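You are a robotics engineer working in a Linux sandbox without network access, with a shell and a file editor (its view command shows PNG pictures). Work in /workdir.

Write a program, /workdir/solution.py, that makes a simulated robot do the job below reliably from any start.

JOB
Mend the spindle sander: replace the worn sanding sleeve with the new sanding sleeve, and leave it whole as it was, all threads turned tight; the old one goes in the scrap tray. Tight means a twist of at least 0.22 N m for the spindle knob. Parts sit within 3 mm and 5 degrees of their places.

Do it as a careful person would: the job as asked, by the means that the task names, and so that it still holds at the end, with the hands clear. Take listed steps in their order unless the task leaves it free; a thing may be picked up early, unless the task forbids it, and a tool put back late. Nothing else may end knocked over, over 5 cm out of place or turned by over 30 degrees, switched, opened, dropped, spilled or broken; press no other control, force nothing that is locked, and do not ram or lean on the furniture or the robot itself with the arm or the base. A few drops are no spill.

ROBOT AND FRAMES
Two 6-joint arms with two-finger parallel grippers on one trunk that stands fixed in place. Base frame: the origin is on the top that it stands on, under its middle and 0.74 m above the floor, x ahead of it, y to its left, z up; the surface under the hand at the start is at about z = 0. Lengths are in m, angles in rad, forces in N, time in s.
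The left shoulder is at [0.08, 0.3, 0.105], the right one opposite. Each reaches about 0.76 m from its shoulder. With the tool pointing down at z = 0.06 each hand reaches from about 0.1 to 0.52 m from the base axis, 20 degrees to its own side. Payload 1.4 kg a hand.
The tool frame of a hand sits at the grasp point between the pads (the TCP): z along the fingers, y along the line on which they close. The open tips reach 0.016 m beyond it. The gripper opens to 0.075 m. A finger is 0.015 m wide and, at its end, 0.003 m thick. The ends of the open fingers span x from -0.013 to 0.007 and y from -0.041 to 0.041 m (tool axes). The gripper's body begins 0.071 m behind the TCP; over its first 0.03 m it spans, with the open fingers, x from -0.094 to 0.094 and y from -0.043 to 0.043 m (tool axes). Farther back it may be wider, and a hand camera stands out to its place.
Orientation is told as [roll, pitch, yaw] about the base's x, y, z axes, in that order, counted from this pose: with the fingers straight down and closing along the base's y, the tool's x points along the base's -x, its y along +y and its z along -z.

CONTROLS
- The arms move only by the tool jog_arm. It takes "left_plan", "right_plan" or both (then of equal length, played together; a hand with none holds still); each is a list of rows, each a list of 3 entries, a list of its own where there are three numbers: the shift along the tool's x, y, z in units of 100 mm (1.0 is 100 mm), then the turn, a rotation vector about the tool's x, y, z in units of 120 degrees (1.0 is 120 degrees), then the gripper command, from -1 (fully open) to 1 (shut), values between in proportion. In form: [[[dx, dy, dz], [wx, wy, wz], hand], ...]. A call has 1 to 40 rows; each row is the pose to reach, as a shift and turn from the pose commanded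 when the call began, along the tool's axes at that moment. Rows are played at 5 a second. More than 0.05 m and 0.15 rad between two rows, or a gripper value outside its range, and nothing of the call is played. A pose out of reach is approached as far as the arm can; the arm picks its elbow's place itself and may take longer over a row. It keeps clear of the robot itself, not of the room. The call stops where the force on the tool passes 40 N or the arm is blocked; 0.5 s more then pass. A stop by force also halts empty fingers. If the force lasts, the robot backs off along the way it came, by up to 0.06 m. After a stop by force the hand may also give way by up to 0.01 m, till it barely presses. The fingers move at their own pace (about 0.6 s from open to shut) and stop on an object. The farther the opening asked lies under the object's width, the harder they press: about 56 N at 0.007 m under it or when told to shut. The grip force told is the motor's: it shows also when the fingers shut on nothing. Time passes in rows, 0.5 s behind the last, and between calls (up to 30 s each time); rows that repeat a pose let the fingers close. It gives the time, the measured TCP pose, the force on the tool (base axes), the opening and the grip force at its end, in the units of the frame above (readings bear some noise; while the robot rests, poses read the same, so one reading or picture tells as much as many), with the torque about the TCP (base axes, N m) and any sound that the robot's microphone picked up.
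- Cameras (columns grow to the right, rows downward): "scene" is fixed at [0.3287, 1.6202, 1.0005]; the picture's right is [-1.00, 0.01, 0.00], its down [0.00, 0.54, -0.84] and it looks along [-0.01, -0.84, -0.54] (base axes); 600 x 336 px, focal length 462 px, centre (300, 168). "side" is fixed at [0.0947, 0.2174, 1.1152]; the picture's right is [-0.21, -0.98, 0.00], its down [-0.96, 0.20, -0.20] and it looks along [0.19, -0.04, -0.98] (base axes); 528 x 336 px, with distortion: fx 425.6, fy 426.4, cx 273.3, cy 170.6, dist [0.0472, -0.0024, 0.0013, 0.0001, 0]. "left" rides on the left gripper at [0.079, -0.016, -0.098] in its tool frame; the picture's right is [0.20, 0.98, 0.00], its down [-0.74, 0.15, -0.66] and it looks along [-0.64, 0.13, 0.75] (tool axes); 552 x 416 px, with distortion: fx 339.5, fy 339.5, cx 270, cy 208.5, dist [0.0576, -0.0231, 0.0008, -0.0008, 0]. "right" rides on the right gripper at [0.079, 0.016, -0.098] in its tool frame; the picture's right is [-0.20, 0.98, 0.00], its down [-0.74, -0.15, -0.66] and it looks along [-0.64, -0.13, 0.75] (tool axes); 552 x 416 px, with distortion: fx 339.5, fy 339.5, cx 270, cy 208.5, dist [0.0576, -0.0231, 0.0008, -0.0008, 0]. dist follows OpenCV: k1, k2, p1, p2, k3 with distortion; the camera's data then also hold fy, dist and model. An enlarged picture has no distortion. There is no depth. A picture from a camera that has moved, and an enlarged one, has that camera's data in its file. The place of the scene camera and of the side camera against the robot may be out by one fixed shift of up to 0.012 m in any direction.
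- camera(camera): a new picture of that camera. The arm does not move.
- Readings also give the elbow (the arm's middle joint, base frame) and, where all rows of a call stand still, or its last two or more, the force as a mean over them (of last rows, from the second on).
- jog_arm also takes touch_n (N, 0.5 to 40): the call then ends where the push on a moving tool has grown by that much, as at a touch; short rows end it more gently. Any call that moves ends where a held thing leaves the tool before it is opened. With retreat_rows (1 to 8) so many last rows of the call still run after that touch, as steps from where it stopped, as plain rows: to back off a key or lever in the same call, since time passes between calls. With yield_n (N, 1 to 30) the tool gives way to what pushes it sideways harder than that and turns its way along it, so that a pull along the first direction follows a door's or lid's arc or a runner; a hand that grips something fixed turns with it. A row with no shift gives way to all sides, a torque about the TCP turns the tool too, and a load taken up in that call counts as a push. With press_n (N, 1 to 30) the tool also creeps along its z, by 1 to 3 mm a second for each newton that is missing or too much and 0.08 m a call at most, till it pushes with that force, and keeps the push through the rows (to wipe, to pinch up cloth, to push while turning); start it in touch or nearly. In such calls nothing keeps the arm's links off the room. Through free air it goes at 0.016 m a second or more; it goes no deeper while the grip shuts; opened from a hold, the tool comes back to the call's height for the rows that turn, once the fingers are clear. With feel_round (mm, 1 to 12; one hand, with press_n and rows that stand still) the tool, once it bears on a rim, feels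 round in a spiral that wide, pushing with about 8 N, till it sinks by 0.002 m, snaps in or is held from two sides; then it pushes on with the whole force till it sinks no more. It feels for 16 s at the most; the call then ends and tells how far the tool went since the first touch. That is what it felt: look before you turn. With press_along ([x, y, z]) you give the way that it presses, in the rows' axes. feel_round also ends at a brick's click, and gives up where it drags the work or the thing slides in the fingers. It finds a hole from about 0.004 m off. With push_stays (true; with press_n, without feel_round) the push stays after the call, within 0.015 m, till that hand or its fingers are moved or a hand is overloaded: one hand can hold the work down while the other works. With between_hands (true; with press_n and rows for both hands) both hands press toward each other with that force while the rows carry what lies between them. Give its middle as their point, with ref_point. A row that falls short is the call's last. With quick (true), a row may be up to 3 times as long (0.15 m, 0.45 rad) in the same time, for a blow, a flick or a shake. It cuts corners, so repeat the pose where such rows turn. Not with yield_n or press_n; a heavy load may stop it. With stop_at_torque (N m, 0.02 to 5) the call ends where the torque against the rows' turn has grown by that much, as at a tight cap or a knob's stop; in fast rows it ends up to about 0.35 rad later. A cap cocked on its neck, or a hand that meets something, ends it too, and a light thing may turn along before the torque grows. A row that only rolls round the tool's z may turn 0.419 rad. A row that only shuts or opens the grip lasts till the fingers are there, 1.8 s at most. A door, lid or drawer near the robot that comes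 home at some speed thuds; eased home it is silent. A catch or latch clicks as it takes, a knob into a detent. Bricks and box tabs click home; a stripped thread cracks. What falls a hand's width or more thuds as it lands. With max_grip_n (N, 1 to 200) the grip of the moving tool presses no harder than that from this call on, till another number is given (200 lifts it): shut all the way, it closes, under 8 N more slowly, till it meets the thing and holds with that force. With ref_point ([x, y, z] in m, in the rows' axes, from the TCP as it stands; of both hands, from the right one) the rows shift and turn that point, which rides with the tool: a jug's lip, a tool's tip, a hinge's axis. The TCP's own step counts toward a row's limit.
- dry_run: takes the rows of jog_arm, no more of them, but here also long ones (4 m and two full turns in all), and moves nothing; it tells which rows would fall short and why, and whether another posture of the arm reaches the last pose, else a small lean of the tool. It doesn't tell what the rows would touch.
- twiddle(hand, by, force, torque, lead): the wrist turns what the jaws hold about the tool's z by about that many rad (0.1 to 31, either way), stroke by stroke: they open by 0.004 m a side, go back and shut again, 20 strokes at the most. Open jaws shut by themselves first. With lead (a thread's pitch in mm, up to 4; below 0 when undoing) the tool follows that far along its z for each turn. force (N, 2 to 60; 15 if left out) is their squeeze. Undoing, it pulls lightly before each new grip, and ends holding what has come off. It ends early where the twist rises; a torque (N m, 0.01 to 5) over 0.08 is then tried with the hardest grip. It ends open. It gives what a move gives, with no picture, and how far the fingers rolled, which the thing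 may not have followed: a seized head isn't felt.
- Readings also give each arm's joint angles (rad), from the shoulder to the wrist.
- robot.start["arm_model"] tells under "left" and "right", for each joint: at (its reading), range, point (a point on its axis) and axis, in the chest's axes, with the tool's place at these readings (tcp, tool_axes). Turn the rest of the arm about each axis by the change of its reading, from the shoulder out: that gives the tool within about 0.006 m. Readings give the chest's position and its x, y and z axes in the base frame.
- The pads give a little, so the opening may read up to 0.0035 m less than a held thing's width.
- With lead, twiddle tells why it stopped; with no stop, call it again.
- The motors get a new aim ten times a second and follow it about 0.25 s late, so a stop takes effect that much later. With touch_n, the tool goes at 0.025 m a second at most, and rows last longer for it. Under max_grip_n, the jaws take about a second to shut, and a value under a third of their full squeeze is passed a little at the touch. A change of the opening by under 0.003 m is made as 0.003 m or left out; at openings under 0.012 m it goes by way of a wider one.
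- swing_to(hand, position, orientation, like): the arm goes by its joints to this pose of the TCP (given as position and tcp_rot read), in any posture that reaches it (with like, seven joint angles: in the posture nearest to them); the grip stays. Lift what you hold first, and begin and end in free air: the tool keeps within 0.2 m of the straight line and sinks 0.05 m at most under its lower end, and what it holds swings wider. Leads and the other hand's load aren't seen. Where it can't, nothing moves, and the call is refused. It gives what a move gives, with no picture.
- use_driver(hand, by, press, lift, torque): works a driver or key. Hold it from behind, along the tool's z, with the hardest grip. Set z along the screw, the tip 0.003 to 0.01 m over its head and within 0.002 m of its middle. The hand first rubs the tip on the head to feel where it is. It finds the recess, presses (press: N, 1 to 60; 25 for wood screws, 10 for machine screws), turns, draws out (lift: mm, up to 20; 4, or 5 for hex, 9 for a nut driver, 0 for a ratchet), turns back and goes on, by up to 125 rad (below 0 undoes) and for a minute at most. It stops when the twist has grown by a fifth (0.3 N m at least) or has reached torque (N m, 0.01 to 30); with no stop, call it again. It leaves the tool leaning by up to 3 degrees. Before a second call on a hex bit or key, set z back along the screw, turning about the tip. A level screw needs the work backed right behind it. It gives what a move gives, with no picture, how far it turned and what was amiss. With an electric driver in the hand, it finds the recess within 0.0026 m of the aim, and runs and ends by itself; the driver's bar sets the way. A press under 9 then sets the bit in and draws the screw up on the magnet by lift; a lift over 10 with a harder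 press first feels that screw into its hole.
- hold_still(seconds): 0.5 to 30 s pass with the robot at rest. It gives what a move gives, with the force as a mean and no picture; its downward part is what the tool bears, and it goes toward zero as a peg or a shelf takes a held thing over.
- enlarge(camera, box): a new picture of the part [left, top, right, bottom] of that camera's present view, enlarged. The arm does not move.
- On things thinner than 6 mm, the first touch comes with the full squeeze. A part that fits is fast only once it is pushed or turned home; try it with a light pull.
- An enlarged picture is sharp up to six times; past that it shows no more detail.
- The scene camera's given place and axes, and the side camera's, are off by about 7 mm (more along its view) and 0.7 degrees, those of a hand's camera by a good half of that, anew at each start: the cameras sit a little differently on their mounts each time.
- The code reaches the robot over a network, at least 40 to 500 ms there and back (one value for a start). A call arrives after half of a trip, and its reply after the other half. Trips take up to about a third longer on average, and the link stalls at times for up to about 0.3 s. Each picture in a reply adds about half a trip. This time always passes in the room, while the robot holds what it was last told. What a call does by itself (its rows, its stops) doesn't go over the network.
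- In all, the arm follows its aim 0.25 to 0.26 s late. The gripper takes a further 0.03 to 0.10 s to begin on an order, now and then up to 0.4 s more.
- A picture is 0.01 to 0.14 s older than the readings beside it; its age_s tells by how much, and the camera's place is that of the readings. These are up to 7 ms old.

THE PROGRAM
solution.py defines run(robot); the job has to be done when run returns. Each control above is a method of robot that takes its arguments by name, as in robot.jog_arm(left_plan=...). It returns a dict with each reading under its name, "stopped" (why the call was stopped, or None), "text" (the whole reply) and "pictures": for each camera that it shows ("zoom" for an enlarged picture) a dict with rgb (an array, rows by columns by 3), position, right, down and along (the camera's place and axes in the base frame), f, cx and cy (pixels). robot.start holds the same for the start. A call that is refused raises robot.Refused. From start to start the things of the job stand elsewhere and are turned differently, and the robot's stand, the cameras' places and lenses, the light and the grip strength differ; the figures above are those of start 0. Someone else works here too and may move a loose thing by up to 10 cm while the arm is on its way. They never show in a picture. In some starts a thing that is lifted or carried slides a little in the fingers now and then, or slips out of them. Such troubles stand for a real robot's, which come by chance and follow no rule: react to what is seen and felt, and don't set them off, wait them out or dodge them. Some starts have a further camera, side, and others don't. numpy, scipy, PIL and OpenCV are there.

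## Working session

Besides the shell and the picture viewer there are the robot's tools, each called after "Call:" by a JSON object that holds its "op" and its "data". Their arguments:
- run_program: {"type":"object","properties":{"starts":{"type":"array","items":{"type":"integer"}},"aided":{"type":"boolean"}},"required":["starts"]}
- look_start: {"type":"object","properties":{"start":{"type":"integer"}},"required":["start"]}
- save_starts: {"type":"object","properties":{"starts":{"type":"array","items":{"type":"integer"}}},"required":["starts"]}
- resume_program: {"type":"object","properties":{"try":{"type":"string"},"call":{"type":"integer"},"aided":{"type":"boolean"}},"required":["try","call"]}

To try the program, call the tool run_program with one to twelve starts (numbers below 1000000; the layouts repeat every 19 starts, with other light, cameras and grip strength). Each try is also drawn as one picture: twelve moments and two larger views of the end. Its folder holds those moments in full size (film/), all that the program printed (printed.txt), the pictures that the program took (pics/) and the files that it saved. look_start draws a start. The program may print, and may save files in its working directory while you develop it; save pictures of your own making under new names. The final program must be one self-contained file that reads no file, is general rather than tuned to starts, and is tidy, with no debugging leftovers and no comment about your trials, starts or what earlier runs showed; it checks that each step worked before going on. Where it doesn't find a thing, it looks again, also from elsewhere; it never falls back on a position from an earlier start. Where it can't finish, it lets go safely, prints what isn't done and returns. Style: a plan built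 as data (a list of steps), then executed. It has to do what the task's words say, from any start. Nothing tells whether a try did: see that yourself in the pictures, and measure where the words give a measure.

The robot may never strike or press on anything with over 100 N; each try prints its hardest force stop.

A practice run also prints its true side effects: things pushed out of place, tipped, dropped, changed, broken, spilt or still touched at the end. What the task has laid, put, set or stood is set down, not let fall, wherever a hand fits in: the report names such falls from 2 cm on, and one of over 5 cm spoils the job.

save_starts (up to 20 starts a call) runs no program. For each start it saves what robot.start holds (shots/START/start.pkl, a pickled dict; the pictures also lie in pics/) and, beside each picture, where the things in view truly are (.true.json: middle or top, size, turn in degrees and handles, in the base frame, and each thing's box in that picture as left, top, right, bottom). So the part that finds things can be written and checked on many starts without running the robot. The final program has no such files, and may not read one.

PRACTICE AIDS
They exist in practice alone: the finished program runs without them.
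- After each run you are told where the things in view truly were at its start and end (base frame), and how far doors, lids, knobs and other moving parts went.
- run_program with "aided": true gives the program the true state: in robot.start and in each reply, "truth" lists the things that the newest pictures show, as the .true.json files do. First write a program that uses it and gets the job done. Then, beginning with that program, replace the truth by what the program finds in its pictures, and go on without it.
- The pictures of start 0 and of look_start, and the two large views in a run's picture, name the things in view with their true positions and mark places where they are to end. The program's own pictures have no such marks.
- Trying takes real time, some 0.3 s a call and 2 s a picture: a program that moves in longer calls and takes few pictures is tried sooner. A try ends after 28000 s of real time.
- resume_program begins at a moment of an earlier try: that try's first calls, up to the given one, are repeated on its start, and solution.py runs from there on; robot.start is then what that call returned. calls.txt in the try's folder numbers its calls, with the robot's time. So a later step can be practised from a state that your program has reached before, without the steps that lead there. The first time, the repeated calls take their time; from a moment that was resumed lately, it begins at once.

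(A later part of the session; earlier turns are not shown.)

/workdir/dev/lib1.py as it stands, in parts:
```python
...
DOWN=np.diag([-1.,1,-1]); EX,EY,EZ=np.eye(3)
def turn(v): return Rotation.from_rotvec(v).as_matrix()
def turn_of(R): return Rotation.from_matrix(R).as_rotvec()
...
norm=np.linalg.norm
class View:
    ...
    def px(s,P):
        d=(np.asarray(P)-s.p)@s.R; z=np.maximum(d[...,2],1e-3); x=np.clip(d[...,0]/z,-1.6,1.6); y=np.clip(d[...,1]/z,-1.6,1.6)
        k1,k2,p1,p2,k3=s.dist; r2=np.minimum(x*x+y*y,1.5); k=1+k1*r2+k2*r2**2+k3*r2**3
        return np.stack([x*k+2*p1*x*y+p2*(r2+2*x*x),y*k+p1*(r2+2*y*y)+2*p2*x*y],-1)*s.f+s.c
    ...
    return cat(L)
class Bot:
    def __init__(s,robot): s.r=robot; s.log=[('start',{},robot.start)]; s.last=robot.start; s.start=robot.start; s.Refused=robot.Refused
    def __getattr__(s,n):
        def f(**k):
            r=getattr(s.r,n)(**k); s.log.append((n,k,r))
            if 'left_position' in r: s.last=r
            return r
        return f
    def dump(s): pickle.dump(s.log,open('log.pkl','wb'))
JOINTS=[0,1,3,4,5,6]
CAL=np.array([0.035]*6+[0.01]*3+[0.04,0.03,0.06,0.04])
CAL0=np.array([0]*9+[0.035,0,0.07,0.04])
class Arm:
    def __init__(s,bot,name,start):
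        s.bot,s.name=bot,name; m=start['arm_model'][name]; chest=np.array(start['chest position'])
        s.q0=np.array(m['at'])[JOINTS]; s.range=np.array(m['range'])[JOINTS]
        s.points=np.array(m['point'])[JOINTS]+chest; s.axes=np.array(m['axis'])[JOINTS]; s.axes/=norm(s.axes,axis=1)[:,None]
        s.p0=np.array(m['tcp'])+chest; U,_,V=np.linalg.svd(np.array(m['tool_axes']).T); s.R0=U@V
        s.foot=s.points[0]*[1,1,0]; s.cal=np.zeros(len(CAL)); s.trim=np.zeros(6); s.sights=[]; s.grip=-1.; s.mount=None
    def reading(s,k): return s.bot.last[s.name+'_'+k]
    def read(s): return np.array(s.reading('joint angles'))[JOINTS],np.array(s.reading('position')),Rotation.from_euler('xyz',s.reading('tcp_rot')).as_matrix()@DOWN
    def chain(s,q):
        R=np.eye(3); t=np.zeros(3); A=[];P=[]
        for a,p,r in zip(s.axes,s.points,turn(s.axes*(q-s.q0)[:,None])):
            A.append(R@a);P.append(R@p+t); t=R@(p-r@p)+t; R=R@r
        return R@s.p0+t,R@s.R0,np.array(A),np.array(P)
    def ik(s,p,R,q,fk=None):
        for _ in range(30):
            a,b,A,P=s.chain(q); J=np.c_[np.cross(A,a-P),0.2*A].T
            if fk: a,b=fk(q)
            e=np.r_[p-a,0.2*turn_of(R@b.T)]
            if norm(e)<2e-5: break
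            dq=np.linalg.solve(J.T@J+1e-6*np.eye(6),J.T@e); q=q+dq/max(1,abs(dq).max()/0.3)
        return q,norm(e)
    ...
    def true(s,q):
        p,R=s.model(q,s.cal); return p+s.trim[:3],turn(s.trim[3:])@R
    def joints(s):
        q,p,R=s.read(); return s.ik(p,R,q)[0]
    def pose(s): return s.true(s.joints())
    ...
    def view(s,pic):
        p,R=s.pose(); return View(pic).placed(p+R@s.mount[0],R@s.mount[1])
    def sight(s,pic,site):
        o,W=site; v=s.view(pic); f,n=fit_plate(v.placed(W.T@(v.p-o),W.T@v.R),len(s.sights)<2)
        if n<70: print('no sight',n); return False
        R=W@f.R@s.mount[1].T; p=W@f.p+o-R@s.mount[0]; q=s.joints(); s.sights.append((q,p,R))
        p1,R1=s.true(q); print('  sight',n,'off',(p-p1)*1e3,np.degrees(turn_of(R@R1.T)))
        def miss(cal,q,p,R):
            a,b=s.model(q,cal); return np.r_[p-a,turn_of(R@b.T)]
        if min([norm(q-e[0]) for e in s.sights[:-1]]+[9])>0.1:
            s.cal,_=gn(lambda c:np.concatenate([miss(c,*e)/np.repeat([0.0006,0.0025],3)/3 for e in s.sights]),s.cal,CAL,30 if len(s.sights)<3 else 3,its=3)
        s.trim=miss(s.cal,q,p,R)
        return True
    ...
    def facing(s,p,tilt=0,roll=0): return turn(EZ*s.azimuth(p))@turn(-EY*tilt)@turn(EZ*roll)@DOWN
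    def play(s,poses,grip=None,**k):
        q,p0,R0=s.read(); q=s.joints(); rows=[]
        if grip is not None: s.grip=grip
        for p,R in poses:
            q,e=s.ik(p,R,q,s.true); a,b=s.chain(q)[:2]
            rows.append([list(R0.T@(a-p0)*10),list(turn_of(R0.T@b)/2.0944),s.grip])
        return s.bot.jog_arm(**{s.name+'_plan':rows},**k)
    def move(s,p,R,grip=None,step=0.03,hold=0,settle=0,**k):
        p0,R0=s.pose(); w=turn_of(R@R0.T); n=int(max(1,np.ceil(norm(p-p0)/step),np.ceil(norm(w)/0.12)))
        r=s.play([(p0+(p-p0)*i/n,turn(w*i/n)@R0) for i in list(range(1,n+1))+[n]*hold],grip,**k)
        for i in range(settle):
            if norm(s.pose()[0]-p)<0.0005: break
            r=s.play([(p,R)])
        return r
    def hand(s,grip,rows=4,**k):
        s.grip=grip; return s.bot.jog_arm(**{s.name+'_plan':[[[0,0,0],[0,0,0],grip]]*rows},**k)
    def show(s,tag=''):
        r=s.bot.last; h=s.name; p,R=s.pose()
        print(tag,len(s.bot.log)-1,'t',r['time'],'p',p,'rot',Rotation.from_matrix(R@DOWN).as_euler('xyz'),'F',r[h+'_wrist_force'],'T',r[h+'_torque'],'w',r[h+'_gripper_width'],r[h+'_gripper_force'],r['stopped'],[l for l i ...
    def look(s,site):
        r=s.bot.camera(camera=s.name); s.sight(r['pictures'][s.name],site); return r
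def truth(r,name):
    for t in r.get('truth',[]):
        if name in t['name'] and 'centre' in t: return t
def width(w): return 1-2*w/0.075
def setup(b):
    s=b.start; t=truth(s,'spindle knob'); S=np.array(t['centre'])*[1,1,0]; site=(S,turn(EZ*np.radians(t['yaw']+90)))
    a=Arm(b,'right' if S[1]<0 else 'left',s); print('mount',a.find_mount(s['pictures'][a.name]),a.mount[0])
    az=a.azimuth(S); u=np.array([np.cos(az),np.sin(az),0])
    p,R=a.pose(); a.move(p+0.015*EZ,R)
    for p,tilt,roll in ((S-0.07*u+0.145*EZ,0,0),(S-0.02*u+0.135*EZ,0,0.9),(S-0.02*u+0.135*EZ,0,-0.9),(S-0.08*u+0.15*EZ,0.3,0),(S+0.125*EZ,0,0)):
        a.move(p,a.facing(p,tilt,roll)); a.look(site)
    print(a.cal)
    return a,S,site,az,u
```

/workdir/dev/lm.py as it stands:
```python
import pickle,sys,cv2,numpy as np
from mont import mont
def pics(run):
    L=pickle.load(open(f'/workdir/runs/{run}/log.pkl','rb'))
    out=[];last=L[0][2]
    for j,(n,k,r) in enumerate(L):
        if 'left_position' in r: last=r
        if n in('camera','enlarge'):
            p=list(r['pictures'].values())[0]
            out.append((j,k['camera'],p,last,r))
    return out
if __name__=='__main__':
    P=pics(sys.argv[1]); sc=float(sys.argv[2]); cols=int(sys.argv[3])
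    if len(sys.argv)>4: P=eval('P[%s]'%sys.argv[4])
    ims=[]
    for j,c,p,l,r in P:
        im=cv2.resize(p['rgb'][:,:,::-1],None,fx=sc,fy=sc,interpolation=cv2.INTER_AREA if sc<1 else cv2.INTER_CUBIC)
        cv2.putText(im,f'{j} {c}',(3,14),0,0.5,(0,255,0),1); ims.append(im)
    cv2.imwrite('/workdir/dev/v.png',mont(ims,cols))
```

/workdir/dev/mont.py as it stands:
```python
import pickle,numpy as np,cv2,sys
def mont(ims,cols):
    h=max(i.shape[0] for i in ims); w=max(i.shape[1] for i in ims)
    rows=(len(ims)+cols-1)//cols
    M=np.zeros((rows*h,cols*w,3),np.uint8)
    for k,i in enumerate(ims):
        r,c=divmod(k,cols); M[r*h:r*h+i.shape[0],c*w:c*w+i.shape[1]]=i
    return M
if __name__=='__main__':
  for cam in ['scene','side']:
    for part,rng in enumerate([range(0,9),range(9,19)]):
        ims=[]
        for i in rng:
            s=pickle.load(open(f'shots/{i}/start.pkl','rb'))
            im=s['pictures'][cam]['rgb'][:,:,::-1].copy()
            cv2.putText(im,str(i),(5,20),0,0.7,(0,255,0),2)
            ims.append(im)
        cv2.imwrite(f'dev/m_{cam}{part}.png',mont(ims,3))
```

```bash
cd /workdir/dev; cat > e6.py <<'EOF'
def spin(a,S,z0,z1,y0,y1,step=0.135,**k):
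    n=int(np.ceil(abs(y1-y0)/step))
    return a.play([(S+EZ*(z0+(z1-z0)*i/n),turn(EZ*(y0+(y1-y0)*i/n))@DOWN) for i in range(1,n+1)],**k)
def tr(r):
    for t in r.get('truth',[]):
        if any(k in t['name'] for k in('knob','washer','worn','drum')): print('   ',t['name'],t['centre'],t['yaw'],t['tilt'])
def run(robot):
    b=Bot(robot)
    try:
        a,S,site,az,u=setup(b)
        print('az',az)
        y0=-np.pi/4; z=0.085
        R=turn(EZ*y0)@DOWN
        a.move(S+0.125*EZ,R,settle=2); a.look(site)
        for k in range(14):
            a.move(S+z*EZ,R,settle=1,grip=width(0.055)); a.show('at')
            a.hand(1,3,max_grip_n=25); a.show('grip')
            spin(a,S,z,z+0.0006,y0,y0+np.pi); a.show('turn'); z+=0.0006
            b.jog_arm(**{a.name+'_plan':[[[0,0,-0.015*i],[0,0,0],1] for i in (1,2,3,3,3)]}); a.show('pull')
            r=b.camera(camera=a.name); tr(r)
            t=truth(r,'knob')
            b.jog_arm(**{a.name+'_plan':[[[0,0,0.015*i],[0,0,0],1] for i in (1,2,3)]}); a.show('back')
            a.hand(width(0.06),2)
            spin(a,S,z,z,y0+np.pi,y0,step=0.35,quick=True); tr(a.look(site))
    finally: b.dump()
EOF
cat lib1.py e6.py > ../solution.py
```

```text
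(no output)
```

Call:
{"op": "run_program", "data": {"starts": [8], "aided": true}}

```text
start 8: the program ran to its end; ended at 259 s after 154 calls; force stops 0; side effects: none; picture: runs/010_start8/film.png
truly, at the start (base frame, m): new sanding sleeve middle [0.231, -0.229, 0.025], turned 23.0 degrees; spindle washer middle [0.27, -0.035, 0.061], turned -90.0 degrees; spindle knob middle [0.27, -0.035, 0.077], turned -90.0 degrees; worn sanding sleeve middle [0.27, -0.035, 0.033], turned -90.0 degrees; scrap tray top [0.368, 0.218, 0.004], turned -84.0 degrees; wide sanding sleeve middle [0.36, -0.375, 0.025], turned -90.0 degrees; scrap tray middle [0.368, 0.218, 0.02], turned -84.0 degrees; maple shelf bracket middle [0.698, 0.383, 0.01], turned -82.0 degrees; cherry shelf bracket middle [0.694, -0.465, 0.01], turned -104.0 degrees; spindle sander leaflet middle [0.675, 0.019, 0.133], turned -86.0 degrees
truly, at the end (base frame, m): new sanding sleeve middle [0.231, -0.229, 0.025], turned 23.0 degrees; spindle washer middle [0.27, -0.035, 0.061], turned -90.0 degrees; spindle knob middle [0.27, -0.035, 0.084], turned -90.0 degrees; worn sanding sleeve middle [0.27, -0.035, 0.033], turned -90.0 degrees; scrap tray top [0.368, 0.218, 0.004], turned -84.0 degrees; scrap tray middle [0.368, 0.218, 0.02], turned -84.0 degrees; maple shelf bracket middle [0.698, 0.383, 0.01], turned -82.0 degrees; wide sanding sleeve middle [0.36, -0.375, 0.025], turned -90.0 degrees; spindle sander leaflet middle [0.675, 0.019, 0.133], turned -86.0 degrees
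worn sanding sleeve [0.27, -0.035, 0.033] -90.0 0
back 131 t 220.8 p [ 0.2684 -0.0367  0.0942] rot [0.0056 0.0053 2.342 ] F [0.5, 1.5, 2.0] T [0.14, -0.05, -0.09] w 0.0314 21.9 None []
  sight 140 off [-0.9068  0.4939 -0.3768] [-0.1007  0.0048  0.1705]
    spindle washer [0.27, -0.035, 0.061] -90.0 0
    spindle knob [0.27, -0.035, 0.084] -93.0 0
    worn sanding sleeve [0.27, -0.035, 0.033] -90.0 0
at 136 t 226.3 p [ 0.2705 -0.0362  0.0926] rot [-0.0046 -0.0043 -0.7854] F [-4.7, -2.5, -3.1] T [0.06, -0.02, -0.02] w 0.0561 0.0 None []
grip 137 t 228.8 p [ 0.27   -0.0357  0.0937] rot [-0.0025 -0.0024 -0.7853] F [-0.8, -1.1, -0.2] T [0.2, -0.14, -0.05] w 0.0314 20.5 None []
turn 138 t 234.3 p [ 0.2688 -0.0364  0.095 ] rot [ 0.0059 -0.007   2.3457] F [-0.1, 0.9, 4.2] T [0.16, -0.02, -0.02] w 0.0314 21.2 None []
pull 139 t 235.9 p [ 0.2684 -0.0364  0.0956] rot [ 0.0059 -0.007   2.3467] F [-0.8, -1.5, -0.7] T [0.04, 0.01, 0.0] w 0.0314 21.2 None []
    spindle washer [0.27, -0.035, 0.061] -90.0 0
    spindle knob [0.27, -0.035, 0.085] 87.0 1
    worn sanding sleeve [0.27, -0.035, 0.033] -90.0 0
back 141 t 237.5 p [ 0.2681 -0.036   0.0951] rot [ 0.007  -0.0061  2.3487] F [0.3, 0.4, 2.3] T [0.08, 0.08, -0.01] w 0.0314 20.8 None []
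  sight 138 off [ 0.9269 -0.4338  0.164 ] [ 0.075  -0.0957 -0.2242]
    spindle washer [0.27, -0.035, 0.061] -90.0 0
    spindle knob [0.27, -0.035, 0.084] 87.0 0
    worn sanding sleeve [0.27, -0.035, 0.033] -90.0 0
at 146 t 243.8 p [ 0.2699 -0.0351  0.0928] rot [ 0.0048  0.0022 -0.7909] F [1.2, 0.3, -0.4] T [0.0, 0.02, 0.0] w 0.0551 0.1 None []
grip 147 t 246.3 p [ 0.2698 -0.0348  0.0945] rot [ 0.005   0.004  -0.7868] F [0.5, 0.1, -0.8] T [0.01, -0.02, 0.0] w 0.0314 21.7 None []
turn 148 t 251.8 p [ 0.2701 -0.0379  0.0957] rot [0.0023 0.     2.3375] F [1.9, 2.7, 3.7] T [0.01, -0.07, -0.04] w 0.0314 21.5 None []
pull 149 t 253.4 p [ 0.2694 -0.0372  0.0964] rot [0.0042 0.0013 2.3484] F [-1.3, -1.2, -0.8] T [0.04, -0.01, 0.0] w 0.0314 21.1 None []
    spindle washer [0.27, -0.035, 0.061] -90.0 0
    spindle knob [0.27, -0.035, 0.085] -90.0 1
    worn sanding sleeve [0.27, -0.035, 0.033] -90.0 0
back 151 t 254.8 p [ 0.27   -0.0374  0.0958] rot [0.0041 0.0015 2.3494] F [0.3, 1.7, 1.9] T [0.04, 0.02, -0.03] w 0.0314 22.2 None []
  sight 141 off [-0.9921  0.5387  0.3374] [0.0207 0.0402 0.1971]
    spindle washer [0.27, -0.035, 0.061] -90.0 0
    spindle knob [0.27, -0.035, 0.084] -90.0 0
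    worn sanding sleeve [0.27, -0.035, 0.033] -90.0 0
```

```bash
cd /workdir/dev; grep -E "^(turn|pull)|knob" ../runs/010_start8/printed.txt; python lm.py 010_start8 0.6 4 '[6,7,14,15,20,21,24,25,28,29,32,33]' 2>/dev/null || python - <<'EOF'
from lm import *
P=pics('010_start8'); print(len(P))
ims=[]
for i in [7,14,15,21,24,25,28,29,31,32,33]:
    j,c,p,l,r=P[i]; im=cv2.resize(p['rgb'][0:260,150:390,::-1],None,fx=1.5,fy=1.5,interpolation=cv2.INTER_CUBIC); cv2.putText(im,str(j),(3,14),0,0.5,(0,255,0),1); ims.append(im)
cv2.imwrite('v.png',mont(ims,4))
EOF
```

```text
turn 19 t 29.5 p [ 0.2699 -0.0378  0.086 ] rot [0.0042 0.0021 2.3497] F [3.2, 4.6, 1.4] T [-0.21, 0.08, -0.03] w 0.0314 21.0 None []
pull 20 t 31.1 p [ 0.2695 -0.0381  0.0859] rot [0.0072 0.0019 2.3486] F [0.7, -1.2, -1.9] T [0.06, -0.07, 0.0] w 0.0314 20.7 None []
    spindle knob [0.27, -0.035, 0.077] 89.0 0
    spindle knob [0.27, -0.035, 0.077] 89.0 0
turn 28 t 46.0 p [ 0.2686 -0.037   0.0883] rot [0.0089 0.0033 2.3434] F [2.4, 2.3, 3.7] T [-0.16, 0.15, -0.1] w 0.0314 21.8 None []
pull 29 t 47.7 p [ 0.2687 -0.0374  0.0882] rot [0.0109 0.0032 2.3424] F [-1.1, -2.6, -1.9] T [0.13, -0.18, 0.01] w 0.0314 21.6 None []
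    spindle knob [0.27, -0.035, 0.078] -92.0 0
    spindle knob [0.27, -0.035, 0.078] -92.0 0
turn 38 t 62.7 p [ 0.2682 -0.0368  0.0882] rot [ 0.0026 -0.003   2.3415] F [-1.3, -1.8, -0.4] T [0.16, -0.14, -0.07] w 0.0314 21.1 None []
pull 39 t 64.3 p [ 0.2685 -0.0373  0.0884] rot [ 0.0027 -0.001   2.3414] F [-2.9, -3.5, -2.6] T [0.18, -0.19, -0.05] w 0.0314 21.3 None []
    spindle knob [0.27, -0.035, 0.079] 87.0 0
    spindle knob [0.27, -0.035, 0.079] 88.0 0
turn 48 t 79.9 p [ 0.2687 -0.0369  0.0893] rot [ 0.0054 -0.005   2.3479] F [1.1, 4.1, 1.9] T [-0.03, 0.0, -0.08] w 0.0314 21.5 None []
pull 49 t 81.6 p [ 0.2685 -0.0372  0.0894] rot [ 0.0084 -0.0052  2.3479] F [-1.6, -1.8, -0.2] T [0.18, -0.2, -0.02] w 0.0314 21.7 None []
    spindle knob [0.27, -0.035, 0.079] -92.0 0
    spindle knob [0.27, -0.035, 0.079] -92.0 0
turn 58 t 97.1 p [ 0.2682 -0.0363  0.09  ] rot [0.0085 0.0001 2.3458] F [-0.2, 0.7, -0.2] T [0.02, -0.09, -0.1] w 0.0314 21.1 None []
pull 59 t 98.8 p [ 0.2682 -0.0367  0.0902] rot [0.0094 0.0001 2.3468] F [-1.2, -0.4, 0.7] T [0.02, 0.0, -0.05] w 0.0314 20.8 None []
    spindle knob [0.27, -0.035, 0.08] 87.0 0
    spindle knob [0.27, -0.035, 0.08] 87.0 0
turn 68 t 115.2 p [ 0.2688 -0.0371  0.0912] rot [0.0041 0.0019 2.3406] F [1.1, 2.2, 3.1] T [0.05, -0.05, -0.04] w 0.031 22.3 None []
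pull 69 t 116.9 p [ 0.2692 -0.0378  0.0915] rot [0.0061 0.0019 2.3406] F [-2.3, -2.1, -1.7] T [0.14, -0.21, -0.08] w 0.0314 23.0 None []
    spindle knob [0.27, -0.035, 0.08] -92.0 0
    spindle knob [0.27, -0.035, 0.08] -92.0 0
turn 78 t 131.9 p [ 0.2681 -0.0361  0.0925] rot [-0.0007 -0.0025  2.3491] F [2.5, 4.4, 5.6] T [-0.1, 0.07, -0.12] w 0.0314 21.1 None []
pull 79 t 133.6 p [ 0.2677 -0.0361  0.0926] rot [ 0.0004 -0.0007  2.349 ] F [-1.3, -2.2, -1.0] T [0.02, 0.03, -0.03] w 0.0314 21.0 None []
    spindle knob [0.27, -0.035, 0.081] 87.0 0
    spindle knob [0.27, -0.035, 0.081] 87.0 0
turn 88 t 148.6 p [ 0.2686 -0.0372  0.0905] rot [0.0061 0.0086 2.3395] F [-1.4, -4.0, -0.1] T [0.1, -0.22, -0.01] w 0.0314 22.4 None []
pull 89 t 150.3 p [ 0.2686 -0.0378  0.0907] rot [0.008  0.0085 2.3395] F [-0.8, -1.9, -0.8] T [0.16, -0.24, -0.03] w 0.0314 22.4 None []
    spindle knob [0.27, -0.035, 0.082] -93.0 0
    spindle knob [0.27, -0.035, 0.082] -93.0 0
turn 98 t 165.8 p [ 0.2687 -0.0369  0.0926] rot [ 0.0045 -0.0002  2.3406] F [-1.3, 0.0, 1.4] T [0.23, -0.26, -0.11] w 0.0314 21.1 None []
pull 99 t 167.5 p [ 0.2685 -0.0371  0.0927] rot [ 0.0064 -0.0003  2.3416] F [-1.2, -1.4, -2.4] T [0.09, -0.1, -0.05] w 0.0314 21.1 None []
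    spindle knob [0.27, -0.035, 0.082] 87.0 0
    spindle knob [0.27, -0.035, 0.082] 87.0 0
turn 108 t 183.0 p [ 0.2675 -0.0361  0.0926] rot [ 0.0077 -0.0047  2.3476] F [-1.0, -1.1, 0.5] T [0.05, -0.07, -0.1] w 0.0314 21.5 None []
pull 109 t 184.7 p [ 0.268  -0.0365  0.093 ] rot [ 0.0097 -0.0048  2.3466] F [-2.0, -3.2, -0.5] T [0.09, -0.15, -0.04] w 0.0314 21.4 None []
    spindle knob [0.27, -0.035, 0.083] -93.0 0
    spindle knob [0.27, -0.035, 0.083] -93.0 0
turn 118 t 200.4 p [ 0.2678 -0.0358  0.0943] rot [ 0.0026 -0.0047  2.348 ] F [-3.4, -2.8, 0.7] T [0.05, -0.1, -0.1] w 0.0314 20.7 None []
pull 119 t 202.1 p [ 0.2681 -0.0367  0.0943] rot [ 0.0065 -0.0049  2.346 ] F [-2.3, -2.3, -2.4] T [0.09, -0.2, -0.03] w 0.0314 21.0 None []
    spindle knob [0.27, -0.035, 0.084] 87.0 0
    spindle knob [0.27, -0.035, 0.084] 87.0 0
turn 128 t 217.7 p [ 0.2692 -0.0374  0.0943] rot [0.0055 0.0032 2.3381] F [1.4, 2.4, 2.3] T [0.11, -0.29, -0.05] w 0.0314 21.4 None []
pull 129 t 219.3 p [ 0.2687 -0.0372  0.0944] rot [0.0066 0.0053 2.342 ] F [-1.9, -1.4, -2.0] T [0.17, -0.23, -0.03] w 0.0314 21.2 None []
    spindle knob [0.27, -0.035, 0.084] -93.0 0
    spindle knob [0.27, -0.035, 0.084] -93.0 0
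turn 138 t 234.3 p [ 0.2688 -0.0364  0.095 ] rot [ 0.0059 -0.007   2.3457] F [-0.1, 0.9, 4.2] T [0.16, -0.02, -0.02] w 0.0314 21.2 None []
pull 139 t 235.9 p [ 0.2684 -0.0364  0.0956] rot [ 0.0059 -0.007   2.3467] F [-0.8, -1.5, -0.7] T [0.04, 0.01, 0.0] w 0.0314 21.2 None []
    spindle knob [0.27, -0.035, 0.085] 87.0 1
    spindle knob [0.27, -0.035, 0.084] 87.0 0
turn 148 t 251.8 p [ 0.2701 -0.0379  0.0957] rot [0.0023 0.     2.3375] F [1.9, 2.7, 3.7] T [0.01, -0.07, -0.04] w 0.0314 21.5 None []
pull 149 t 253.4 p [ 0.2694 -0.0372  0.0964] rot [0.0042 0.0013 2.3484] F [-1.3, -1.2, -0.8] T [0.04, -0.01, 0.0] w 0.0314 21.1 None []
    spindle knob [0.27, -0.035, 0.085] -90.0 1
    spindle knob [0.27, -0.035, 0.084] -90.0 0
34
```

View /workdir/dev/v.png

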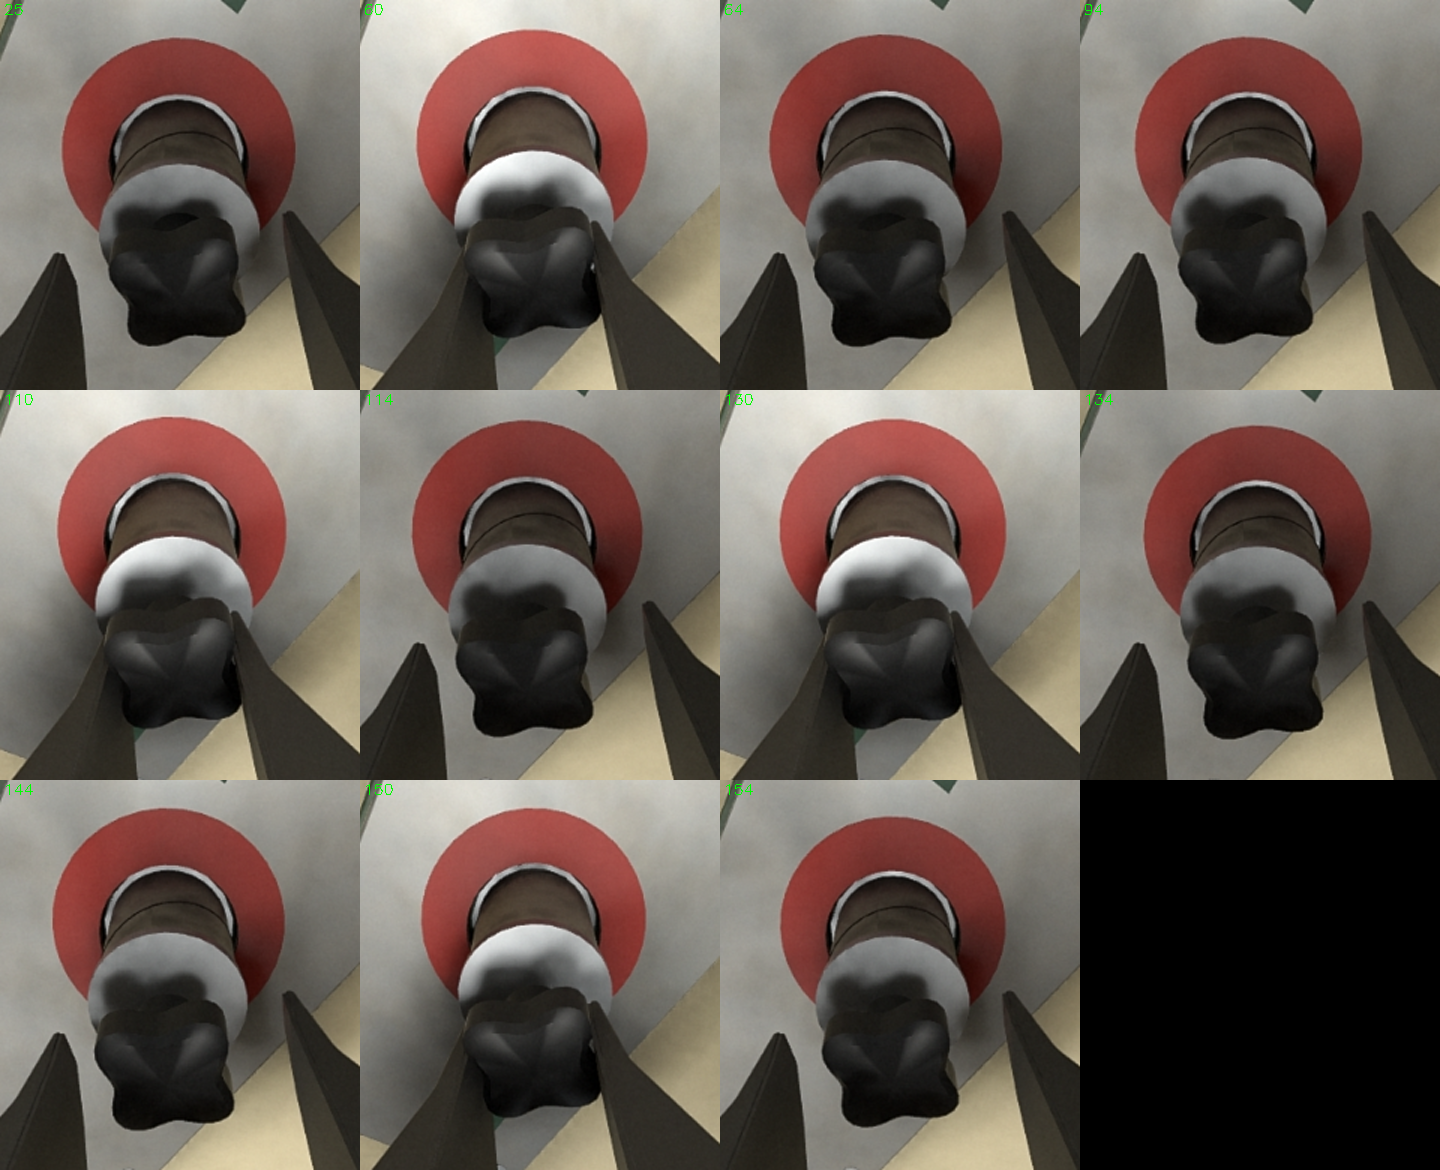

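```bash
cd /workdir/dev; cat > cmd.py_ <<'EOF'
import sys,pickle,numpy as np
from lib1 import *
L=pickle.load(open(f'/workdir/runs/{sys.argv[1]}/log.pkl','rb')); h=sys.argv[2]
def rd(r): return np.array(r[h+'_position']),Rotation.from_euler('xyz',r[h+'_tcp_rot']).as_matrix()@DOWN
p,R=rd(L[0][2]); pr,Rr=p,R
for j,(n,k,r) in enumerate(L):
    if n=='jog_arm' and h+'_plan' in k:
        row=k[h+'_plan'][-1]
        p=p+R@np.array(row[0])/10; R=R@turn(np.array(row[1])*2.0944)
        a,b=rd(r)
        print(j,len(k[h+'_plan']),'read-cmd',(a-p)*1e3,np.degrees(turn_of(b@R.T)),'F',r[h+'_wrist_force'],r[h+'_torque'],r[h+'_gripper_width'])
EOF
cp cmd.py_ cmdtrack.py; python cmdtrack.py 010_start8 right | awk 'NR<45 || NR>100'
```

```text
1 1 read-cmd [-0.4322  0.1012  0.5104] [ 0.0557 -0.1734 -0.0017] F [-2.4, -0.3, -2.4] [-0.02, -0.03, -0.05] 0.0749
2 9 read-cmd [-0.084  -1.1013 -1.3751] [ 0.1357 -0.0173  0.091 ] F [-3.5, -2.5, -1.2] [-0.05, -0.02, 0.07] 0.0749
4 7 read-cmd [-0.8667  0.2101  0.5607] [ 0.1023  0.0194 -0.2865] F [-2.4, -3.2, -2.8] [0.01, -0.01, -0.02] 0.0749
6 15 read-cmd [ 0.0472 -0.0886 -0.2248] [0.0747 0.1424 0.3389] F [1.5, 2.0, 0.6] [-0.01, 0.03, 0.04] 0.0749
8 8 read-cmd [ 0.4226 -0.0338 -1.0622] [-0.1759  0.0485 -0.3704] F [-1.7, -0.4, -2.4] [0.04, -0.06, -0.04] 0.0749
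10 3 read-cmd [-0.7964 -0.1242  1.8196] [-0.2436 -0.2384 -0.3212] F [-5.4, -5.1, -3.4] [0.04, -0.09, 0.0] 0.0749
12 15 read-cmd [-0.3009  0.3599 -0.7184] [0.0517 0.3739 0.3189] F [0.7, 0.9, 0.5] [0.0, 0.0, 0.02] 0.0749
13 1 read-cmd [ 0.7862  0.1653 -1.553 ] [ 0.0485  0.3606 -0.0716] F [-0.5, 0.4, -0.5] [0.04, 0.01, 0.01] 0.0749
14 1 read-cmd [ 0.2597 -0.0236 -0.7834] [-0.2201  0.1277 -0.0623] F [-1.8, -3.6, -2.9] [0.04, 0.0, 0.01] 0.0749
16 2 read-cmd [0.6681 1.0299 1.4745] [-0.0342 -0.1944 -0.2516] F [2.4, 3.6, 1.6] [-0.09, 0.08, -0.03] 0.0551
17 1 read-cmd [-0.7374  1.5588 -0.1547] [ 0.042  -0.3846 -0.1576] F [3.9, 4.0, 1.0] [-0.03, 0.04, 0.02] 0.0551
18 3 read-cmd [ 1.1626  2.3588 -0.1547] [ 0.2984 -0.2438 -0.0431] F [-0.9, -0.5, 0.2] [0.02, -0.02, 0.0] 0.0314
19 24 read-cmd [ 0.8795 -0.4594  0.3025] [ 0.0363 -0.1609 -0.4161] F [3.2, 4.6, 1.4] [-0.21, 0.08, -0.03] 0.0314
20 5 read-cmd [ 0.369  -1.0377 -4.2875] [-0.0736 -0.0288 -0.479 ] F [0.7, -1.2, -1.9] [0.06, -0.07, 0.0] 0.0314
22 3 read-cmd [ 0.6795 -0.2594  0.0025] [ 0.0362 -0.1609 -0.4734] F [2.1, 1.8, 0.2] [-0.22, 0.21, -0.05] 0.0314
23 2 read-cmd [ 0.4795 -0.3594 -0.2975] [-0.0368 -0.0729 -0.1907] F [0.2, 0.3, 0.1] [0.01, 0.02, 0.0] 0.0604
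24 9 read-cmd [ 0.189   0.6527 -0.5269] [0.023  0.0243 0.016 ] F [4.7, 3.8, 0.8] [0.01, 0.08, 0.08] 0.0604
26 1 read-cmd [-0.0218  0.3385 -0.7398] [0.108  0.0744 0.1607] F [-0.4, 0.5, 0.4] [0.01, 0.03, 0.01] 0.0564
27 3 read-cmd [ 0.0782  0.3385 -0.0398] [ 0.1812 -0.0139  0.0478] F [0.2, 0.7, 0.3] [0.05, -0.04, -0.04] 0.031
28 24 read-cmd [-1.4313 -1.5569  2.1412] [-0.3254  0.1961 -0.685 ] F [2.4, 2.3, 3.7] [-0.16, 0.15, -0.1] 0.0314
29 5 read-cmd [-1.4201 -2.2217 -2.3501] [-0.3978  0.2849 -0.7461] F [-1.1, -2.6, -1.9] [0.13, -0.18, 0.01] 0.0314
31 3 read-cmd [-1.5313 -1.5569  2.0412] [-0.3254  0.1961 -0.685 ] F [1.5, 1.4, 2.5] [-0.05, 0.15, -0.07] 0.0314
32 2 read-cmd [-0.8313 -0.4569  1.5412] [-0.1279  0.1358 -0.679 ] F [1.4, 2.9, 1.4] [-0.05, 0.07, -0.06] 0.0601
33 9 read-cmd [0.0132 0.3902 0.3124] [-0.1308  0.1117  0.324 ] F [0.9, 0.6, -0.6] [-0.03, -0.01, 0.05] 0.0601
35 1 read-cmd [-0.069   0.1247 -0.9782] [-0.377   0.2568  0.217 ] F [-2.7, -1.2, -2.3] [0.04, -0.04, -0.02] 0.0561
36 1 read-cmd [-0.0575  0.2725 -1.3719] [-0.254   0.4063  0.226 ] F [0.8, 0.8, -0.3] [-0.01, -0.02, -0.03] 0.0561
37 3 read-cmd [-0.4575  0.2725 -0.9719] [-0.3422  0.3339  0.1109] F [1.3, 0.6, 0.0] [-0.06, 0.1, 0.03] 0.0314
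38 24 read-cmd [-2.3166 -1.4603  0.4792] [-0.3334  0.5199 -0.7438] F [-1.3, -1.8, -0.4] [0.16, -0.14, -0.07] 0.0314
39 5 read-cmd [-2.0767 -2.1796 -3.815 ] [-0.4224  0.4477 -0.7445] F [-2.9, -3.5, -2.6] [0.18, -0.19, -0.05] 0.0314
41 3 read-cmd [-1.9166 -1.6603  0.4792] [-0.2973  0.4754 -0.7422] F [1.1, 1.6, 1.7] [0.13, -0.05, -0.02] 0.0314
42 2 read-cmd [-1.4166 -1.2603  0.2792] [-0.2995  0.474  -0.2266] F [1.4, -0.6, 0.9] [-0.05, 0.06, -0.03] 0.0601
43 9 read-cmd [ 0.3852  1.1509 -0.7642] [-0.0316  0.0009  0.1915] F [2.9, 3.7, 1.5] [-0.06, 0.05, 0.06] 0.0601
45 1 read-cmd [-0.2258  0.7849 -1.7781] [-0.2328  0.1159  0.2187] F [0.2, 0.3, -0.8] [-0.01, -0.05, 0.01] 0.0561
46 1 read-cmd [-0.4494  0.7272 -1.4958] [-0.4342  0.2319  0.2468] F [-0.8, -0.5, -0.5] [0.01, -0.01, 0.02] 0.0561
47 3 read-cmd [-0.2494  0.4272 -1.2958] [-0.2442  0.0918  0.0785] F [-1.3, -0.6, -0.2] [0.16, -0.05, -0.03] 0.0314
48 24 read-cmd [-1.655  -1.4142  0.7152] [-0.2516  0.4975 -0.4147] F [1.1, 4.1, 1.9] [-0.03, 0.0, -0.08] 0.0314
49 5 read-cmd [-1.9361 -1.9447 -3.6782] [-0.3604  0.6305 -0.4193] F [-1.6, -1.8, -0.2] [0.18, -0.2, -0.02] 0.0314
51 3 read-cmd [-1.455  -1.6142  0.6152] [-0.2959  0.4612 -0.4149] F [0.5, 2.0, 1.0] [-0.04, 0.02, -0.08] 0.0314
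52 2 read-cmd [-1.255  -1.0142  0.2152] [-0.1347  0.4451 -0.4113] F [0.5, 0.7, 0.1] [-0.02, 0.01, -0.03] 0.0601
53 9 read-cmd [-0.3635  0.4931 -1.0311] [-0.0946  0.0909  0.1403] F [3.1, 3.3, 1.0] [-0.01, 0.07, 0.03] 0.0601
55 1 read-cmd [ 0.3589  0.4021 -1.79  ] [0.0034 0.0593 0.2422] F [1.0, 1.4, 1.0] [-0.01, 0.01, 0.01] 0.0561
56 1 read-cmd [-0.5272  0.2064 -2.1493] [-0.1151  0.2951 -0.0049] F [0.4, 0.1, -0.6] [0.03, 0.01, 0.04] 0.0561
57 3 read-cmd [-0.0272  0.3064 -1.0493] [-0.0427  0.2064  0.1114] F [-1.3, -1.0, -0.2] [0.06, -0.03, -0.03] 0.0314
58 24 read-cmd [-1.8861 -0.8685  1.1068] [-0.394   0.5289 -0.4915] F [-0.2, 0.7, -0.2] [0.02, -0.09, -0.1] 0.0314
129 5 read-cmd [-0.3277 -2.5132 -2.6783] [-0.4214  0.0788 -0.7282] F [-1.9, -1.4, -2.0] [0.17, -0.23, -0.03] 0.0314
131 3 read-cmd [-0.5423 -1.7547  1.6135] [-0.3851  0.0345 -0.7262] F [0.5, 1.5, 2.0] [0.14, -0.05, -0.09] 0.0314
132 2 read-cmd [ 0.5577 -0.7547  0.7135] [-0.0782 -0.1593 -0.1987] F [0.0, -0.1, 0.4] [-0.03, 0.05, -0.04] 0.0601
133 9 read-cmd [-0.084  -0.1849 -0.203 ] [0.1325 0.1032 0.2127] F [3.9, 3.1, 2.1] [-0.08, 0.03, 0.08] 0.0601
135 1 read-cmd [-0.4211  0.7962 -0.1876] [0.2273 0.2126 0.171 ] F [1.5, 2.6, 1.3] [-0.01, 0.05, 0.01] 0.0561
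136 1 read-cmd [ 0.0383 -0.4213  0.228 ] [-0.1322  0.2439  0.1802] F [-4.7, -2.5, -3.1] [0.06, -0.02, -0.02] 0.0561
137 3 read-cmd [-0.4617  0.0787  1.328 ] [0.0291 0.2282 0.1826] F [-0.8, -1.1, -0.2] [0.2, -0.14, -0.05] 0.0314
138 24 read-cmd [-1.7574 -1.241   3.5606] [ 0.0865  0.729  -0.4431] F [-0.1, 0.9, 4.2] [0.16, -0.02, -0.02] 0.0314
139 5 read-cmd [-2.2295 -1.4872 -0.3321] [ 0.0861  0.7291 -0.3858] F [-0.8, -1.5, -0.7] [0.04, 0.01, 0.0] 0.0314
141 3 read-cmd [-2.3574 -0.841   3.6606] [ 0.0048  0.7373 -0.273 ] F [0.3, 0.4, 2.3] [0.08, 0.08, -0.01] 0.0314
142 2 read-cmd [-1.0574  0.059   3.8606] [ 0.0445  0.3261 -0.2638] F [-0.3, -0.5, 1.4] [-0.01, 0.05, -0.01] 0.0601
143 9 read-cmd [ 0.092   1.3269 -0.7253] [-0.1552  0.3405  0.2061] F [-3.0, -3.1, -2.1] [0.03, -0.04, 0.03] 0.0601
145 1 read-cmd [-0.0181 -0.1493 -1.5469] [-0.4106  0.2207  0.2813] F [0.1, 0.1, -0.7] [0.02, -0.01, 0.04] 0.0551
146 1 read-cmd [-0.0682 -0.222  -1.5948] [-0.1372  0.0926 -0.0392] F [1.2, 0.3, -0.4] [0.0, 0.02, 0.0] 0.0551
147 3 read-cmd [-0.1682  0.078   0.1052] [-0.049   0.1653  0.1901] F [0.5, 0.1, -0.8] [0.01, -0.02, 0.0] 0.0314
148 24 read-cmd [-0.1839 -2.7923  2.4839] [-0.1612  0.22   -0.8839] F [1.9, 2.7, 3.7] [0.01, -0.07, -0.04] 0.0314
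149 5 read-cmd [-0.9681 -2.3382 -1.3086] [-0.2794  0.2712 -0.2573] F [-1.3, -1.2, -0.8] [0.04, -0.01, 0.0] 0.0314
151 3 read-cmd [-0.2839 -2.2923  2.5839] [-0.2796  0.2711 -0.2   ] F [0.3, 1.7, 1.9] [0.04, 0.02, -0.03] 0.0314
152 2 read-cmd [ 0.0161 -1.7923  0.6839] [-0.0897  0.1307 -0.2502] F [0.2, -0.3, -0.5] [-0.01, 0.05, -0.03] 0.0601
153 9 read-cmd [ 0.387   0.2165 -0.263 ] [0.001  0.225  0.1126] F [-3.0, -3.0, -1.5] [0.08, -0.02, 0.08] 0.0601
```

```bash
cd /workdir/dev; python - <<'EOF'
s=open('lib1.py').read()
old=s[s.index('class Bot:'):s.index('JOINTS=')]
new='''class Bot:
    def __init__(s,robot,run=None,call=0):
        s.r=robot; s.Refused=robot.Refused
        s.log=pickle.load(open(f'/workdir/runs/{run}/log.pkl','rb'))[:call+1] if run else [('start',{},robot.start)]
        s.start=s.log[0][2]; s.last=[e[2] for e in s.log if 'left_position' in e[2]][-1]
    def __getattr__(s,n):
        def f(**k):
            r=getattr(s.r,n)(**k); s.log.append((n,k,r))
            if 'left_position' in r: s.last=r
            return r
        return f
    def dump(s): pickle.dump(s.log,open('log.pkl','wb'))
'''
s=s.replace(old,new)
old=s[s.index('    def play(s,poses'):s.index('    def show(s')]
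new='''    def play(s,poses,grip=None,**k):
        p0,R0=s.aim; q=s.joints(); rows=[]
        if grip is not None: s.grip=grip
        for p,R in poses:
            q,e=s.ik(p,R,q,s.true); a,b=s.chain(q)[:2]
            rows.append([list(R0.T@(a-p0)*10),list(turn_of(R0.T@b)/2.0944),s.grip])
        r=s.bot.jog_arm(**{s.name+'_plan':rows},**k); s.aim=(a,b)
        if r['stopped'] or 'press_n' in k or 'yield_n' in k: s.aim=s.read()[1:]
        return r
    def aimed(s): return s.true(s.ik(*s.aim,s.joints())[0])
    def move(s,p,R,grip=None,step=0.03,hold=0,settle=0,**k):
        p0,R0=s.aimed(); w=turn_of(R@R0.T); n=int(max(1,np.ceil(norm(p-p0)/step),np.ceil(norm(w)/0.12)))
        r=s.play([(p0+(p-p0)*i/n,turn(w*i/n)@R0) for i in list(range(1,n+1))+[n]*hold],grip,**k)
        for i in range(settle):
            e=p-s.pose()[0]
            if norm(e)<0.0005: break
            r=s.play([(s.aimed()[0]+e,R)])
        return r
    def hand(s,grip,rows=3,**k):
        s.grip=grip; return s.bot.jog_arm(**{s.name+'_plan':[[[0,0,0],[0,0,0],grip]]*rows},**k)
    def catch_up(s,site):
        L=s.bot.log; last=s.bot.last; s.bot.last=L[0][2]; s.aim=s.read()[1:]
        for n,k,r in L[1:]:
            if 'left_position' in r: s.bot.last=r
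            if n=='jog_arm' and s.name+'_plan' in k:
                row=k[s.name+'_plan'][-1]; p,R=s.aim; s.grip=row[2]
                s.aim=(p+R@np.array(row[0])/10,R@turn(np.array(row[1])*2.0944))
                if r['stopped'] or 'press_n' in k or 'yield_n' in k: s.aim=s.read()[1:]
            if n=='camera' and k['camera']==s.name: s.sight(r['pictures'][s.name],site,quiet=True)
'''
s=s.replace(old,new)
s=s.replace("s.grip=-1.; s.mount=None","s.grip=-1.; s.mount=None; s.aim=s.read()[1:]")
s=s.replace("def sight(s,pic,site):","def sight(s,pic,site,quiet=False):").replace("; print('  sight',n,'off',(p-p1)*1e3,np.degrees(turn_of(R@R1.T)))","\n        if not quiet: print('  sight',n,'off',(p-p1)*1e3,np.degrees(turn_of(R@R1.T)))")
s=s.replace("print(tag,len(s.bot.log)-1,'t',r['time'],'p',p,","print(tag,len(s.bot.log)-1,'t',r['time'],'p',p,'lag',np.round((s.aimed()[0]-p)*1e3,1),")
s=s.replace("    p,R=a.pose(); a.move(p+0.015*EZ,R)\n","    if len(b.log)>1:\n        a.catch_up(site); return a,S,site,az,u\n    p,R=a.pose(); a.move(p+0.015*EZ,R)\n")
s+='''
def spin(a,S,z0,z1,y0,y1,step=0.135,**k):
    n=int(np.ceil(abs(y1-y0)/step))
    return a.play([(S+EZ*(z0+(z1-z0)*i/n),turn(EZ*(y0+(y1-y0)*i/n))@DOWN) for i in range(1,n+1)],**k)
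def tr(r):
    for t in r.get('truth',[]):
        if any(k in t['name'] for k in('knob','washer','worn','drum','new')) and 'centre' in t: print('     ',t['name'],t['centre'],t['yaw'],t['tilt'])
def zoom(a,P,half=70):
    r=a.bot.last; 
    pic=[e[2]['pictures'][a.name] for e in a.bot.log if a.name in e[2].get('pictures',{})][-1]
    u=a.view(pic).px(P); x=int(np.clip(u[0]-half*4/3,0,552-half*8/3)); y=int(np.clip(u[1]-half,0,416-2*half))
    return a.bot.enlarge(camera=a.name,box=[x,y,x+int(half*8/3),y+2*half])
def yawR(y): return turn(EZ*y)@DOWN
'''
open('lib2.py','w').write(s)
EOF
cat > e7.py <<'EOF'
def run(robot):
    b=Bot(robot,'010_start8',154)
    try:
        a,S,site,az,u=setup(b); a.show('resumed')
        R=yawR(np.pi/4); z=0.093
        a.move(S+z*EZ,R,settle=1,grip=width(0.055)); a.look(site); a.move(S+z*EZ,R,settle=2); a.show('at')
        a.hand(1,3,max_grip_n=25); a.show('grip')
        for dz in (0.005,0.01,0.02,0.04):
            a.move(S+(z+dz)*EZ,R,step=0.005); a.show('lift'); tr(a.look(site))
        zoom(a,S+0.085*EZ)
        K=S+[-0.03,-0.1,0]
        a.move(K+(z+0.04)*EZ,R); tr(a.look(site)); zoom(a,K+0.12*EZ)
        a.move(K+0.045*EZ,R,settle=1); tr(a.look(site)); a.show('above')
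        for zz in (0.039,0.036,0.033,0.030,0.027):
            a.move(K+zz*EZ,R); a.show('down'); tr(a.look(site))
        a.hand(width(0.06)); a.show('open'); a.move(K+0.08*EZ,R); tr(a.look(site)); zoom(a,K+0.025*EZ)
        a.move(K+0.12*EZ,R); a.move(S+0.11*EZ,R); tr(a.look(site)); zoom(a,S+0.06*EZ)
        a.move(S+0.076*EZ,R,settle=1,grip=width(0.065)); tr(a.look(site)); zoom(a,S+0.06*EZ); a.move(S+0.0755*EZ,R,settle=2); a.show('at washer')
        a.hand(1,3,max_grip_n=15); a.show('grip washer'); tr(a.look(site)); zoom(a,S+0.06*EZ)
        for dz in (0.006,0.012,0.02,0.04):
            a.move(S+(0.0755+dz)*EZ,R,step=0.005); a.show('lift'); tr(a.look(site))
        zoom(a,S+0.08*EZ)
    finally: b.dump()
EOF
cat lib2.py e7.py > ../solution.py
```

```text
(no output)
```

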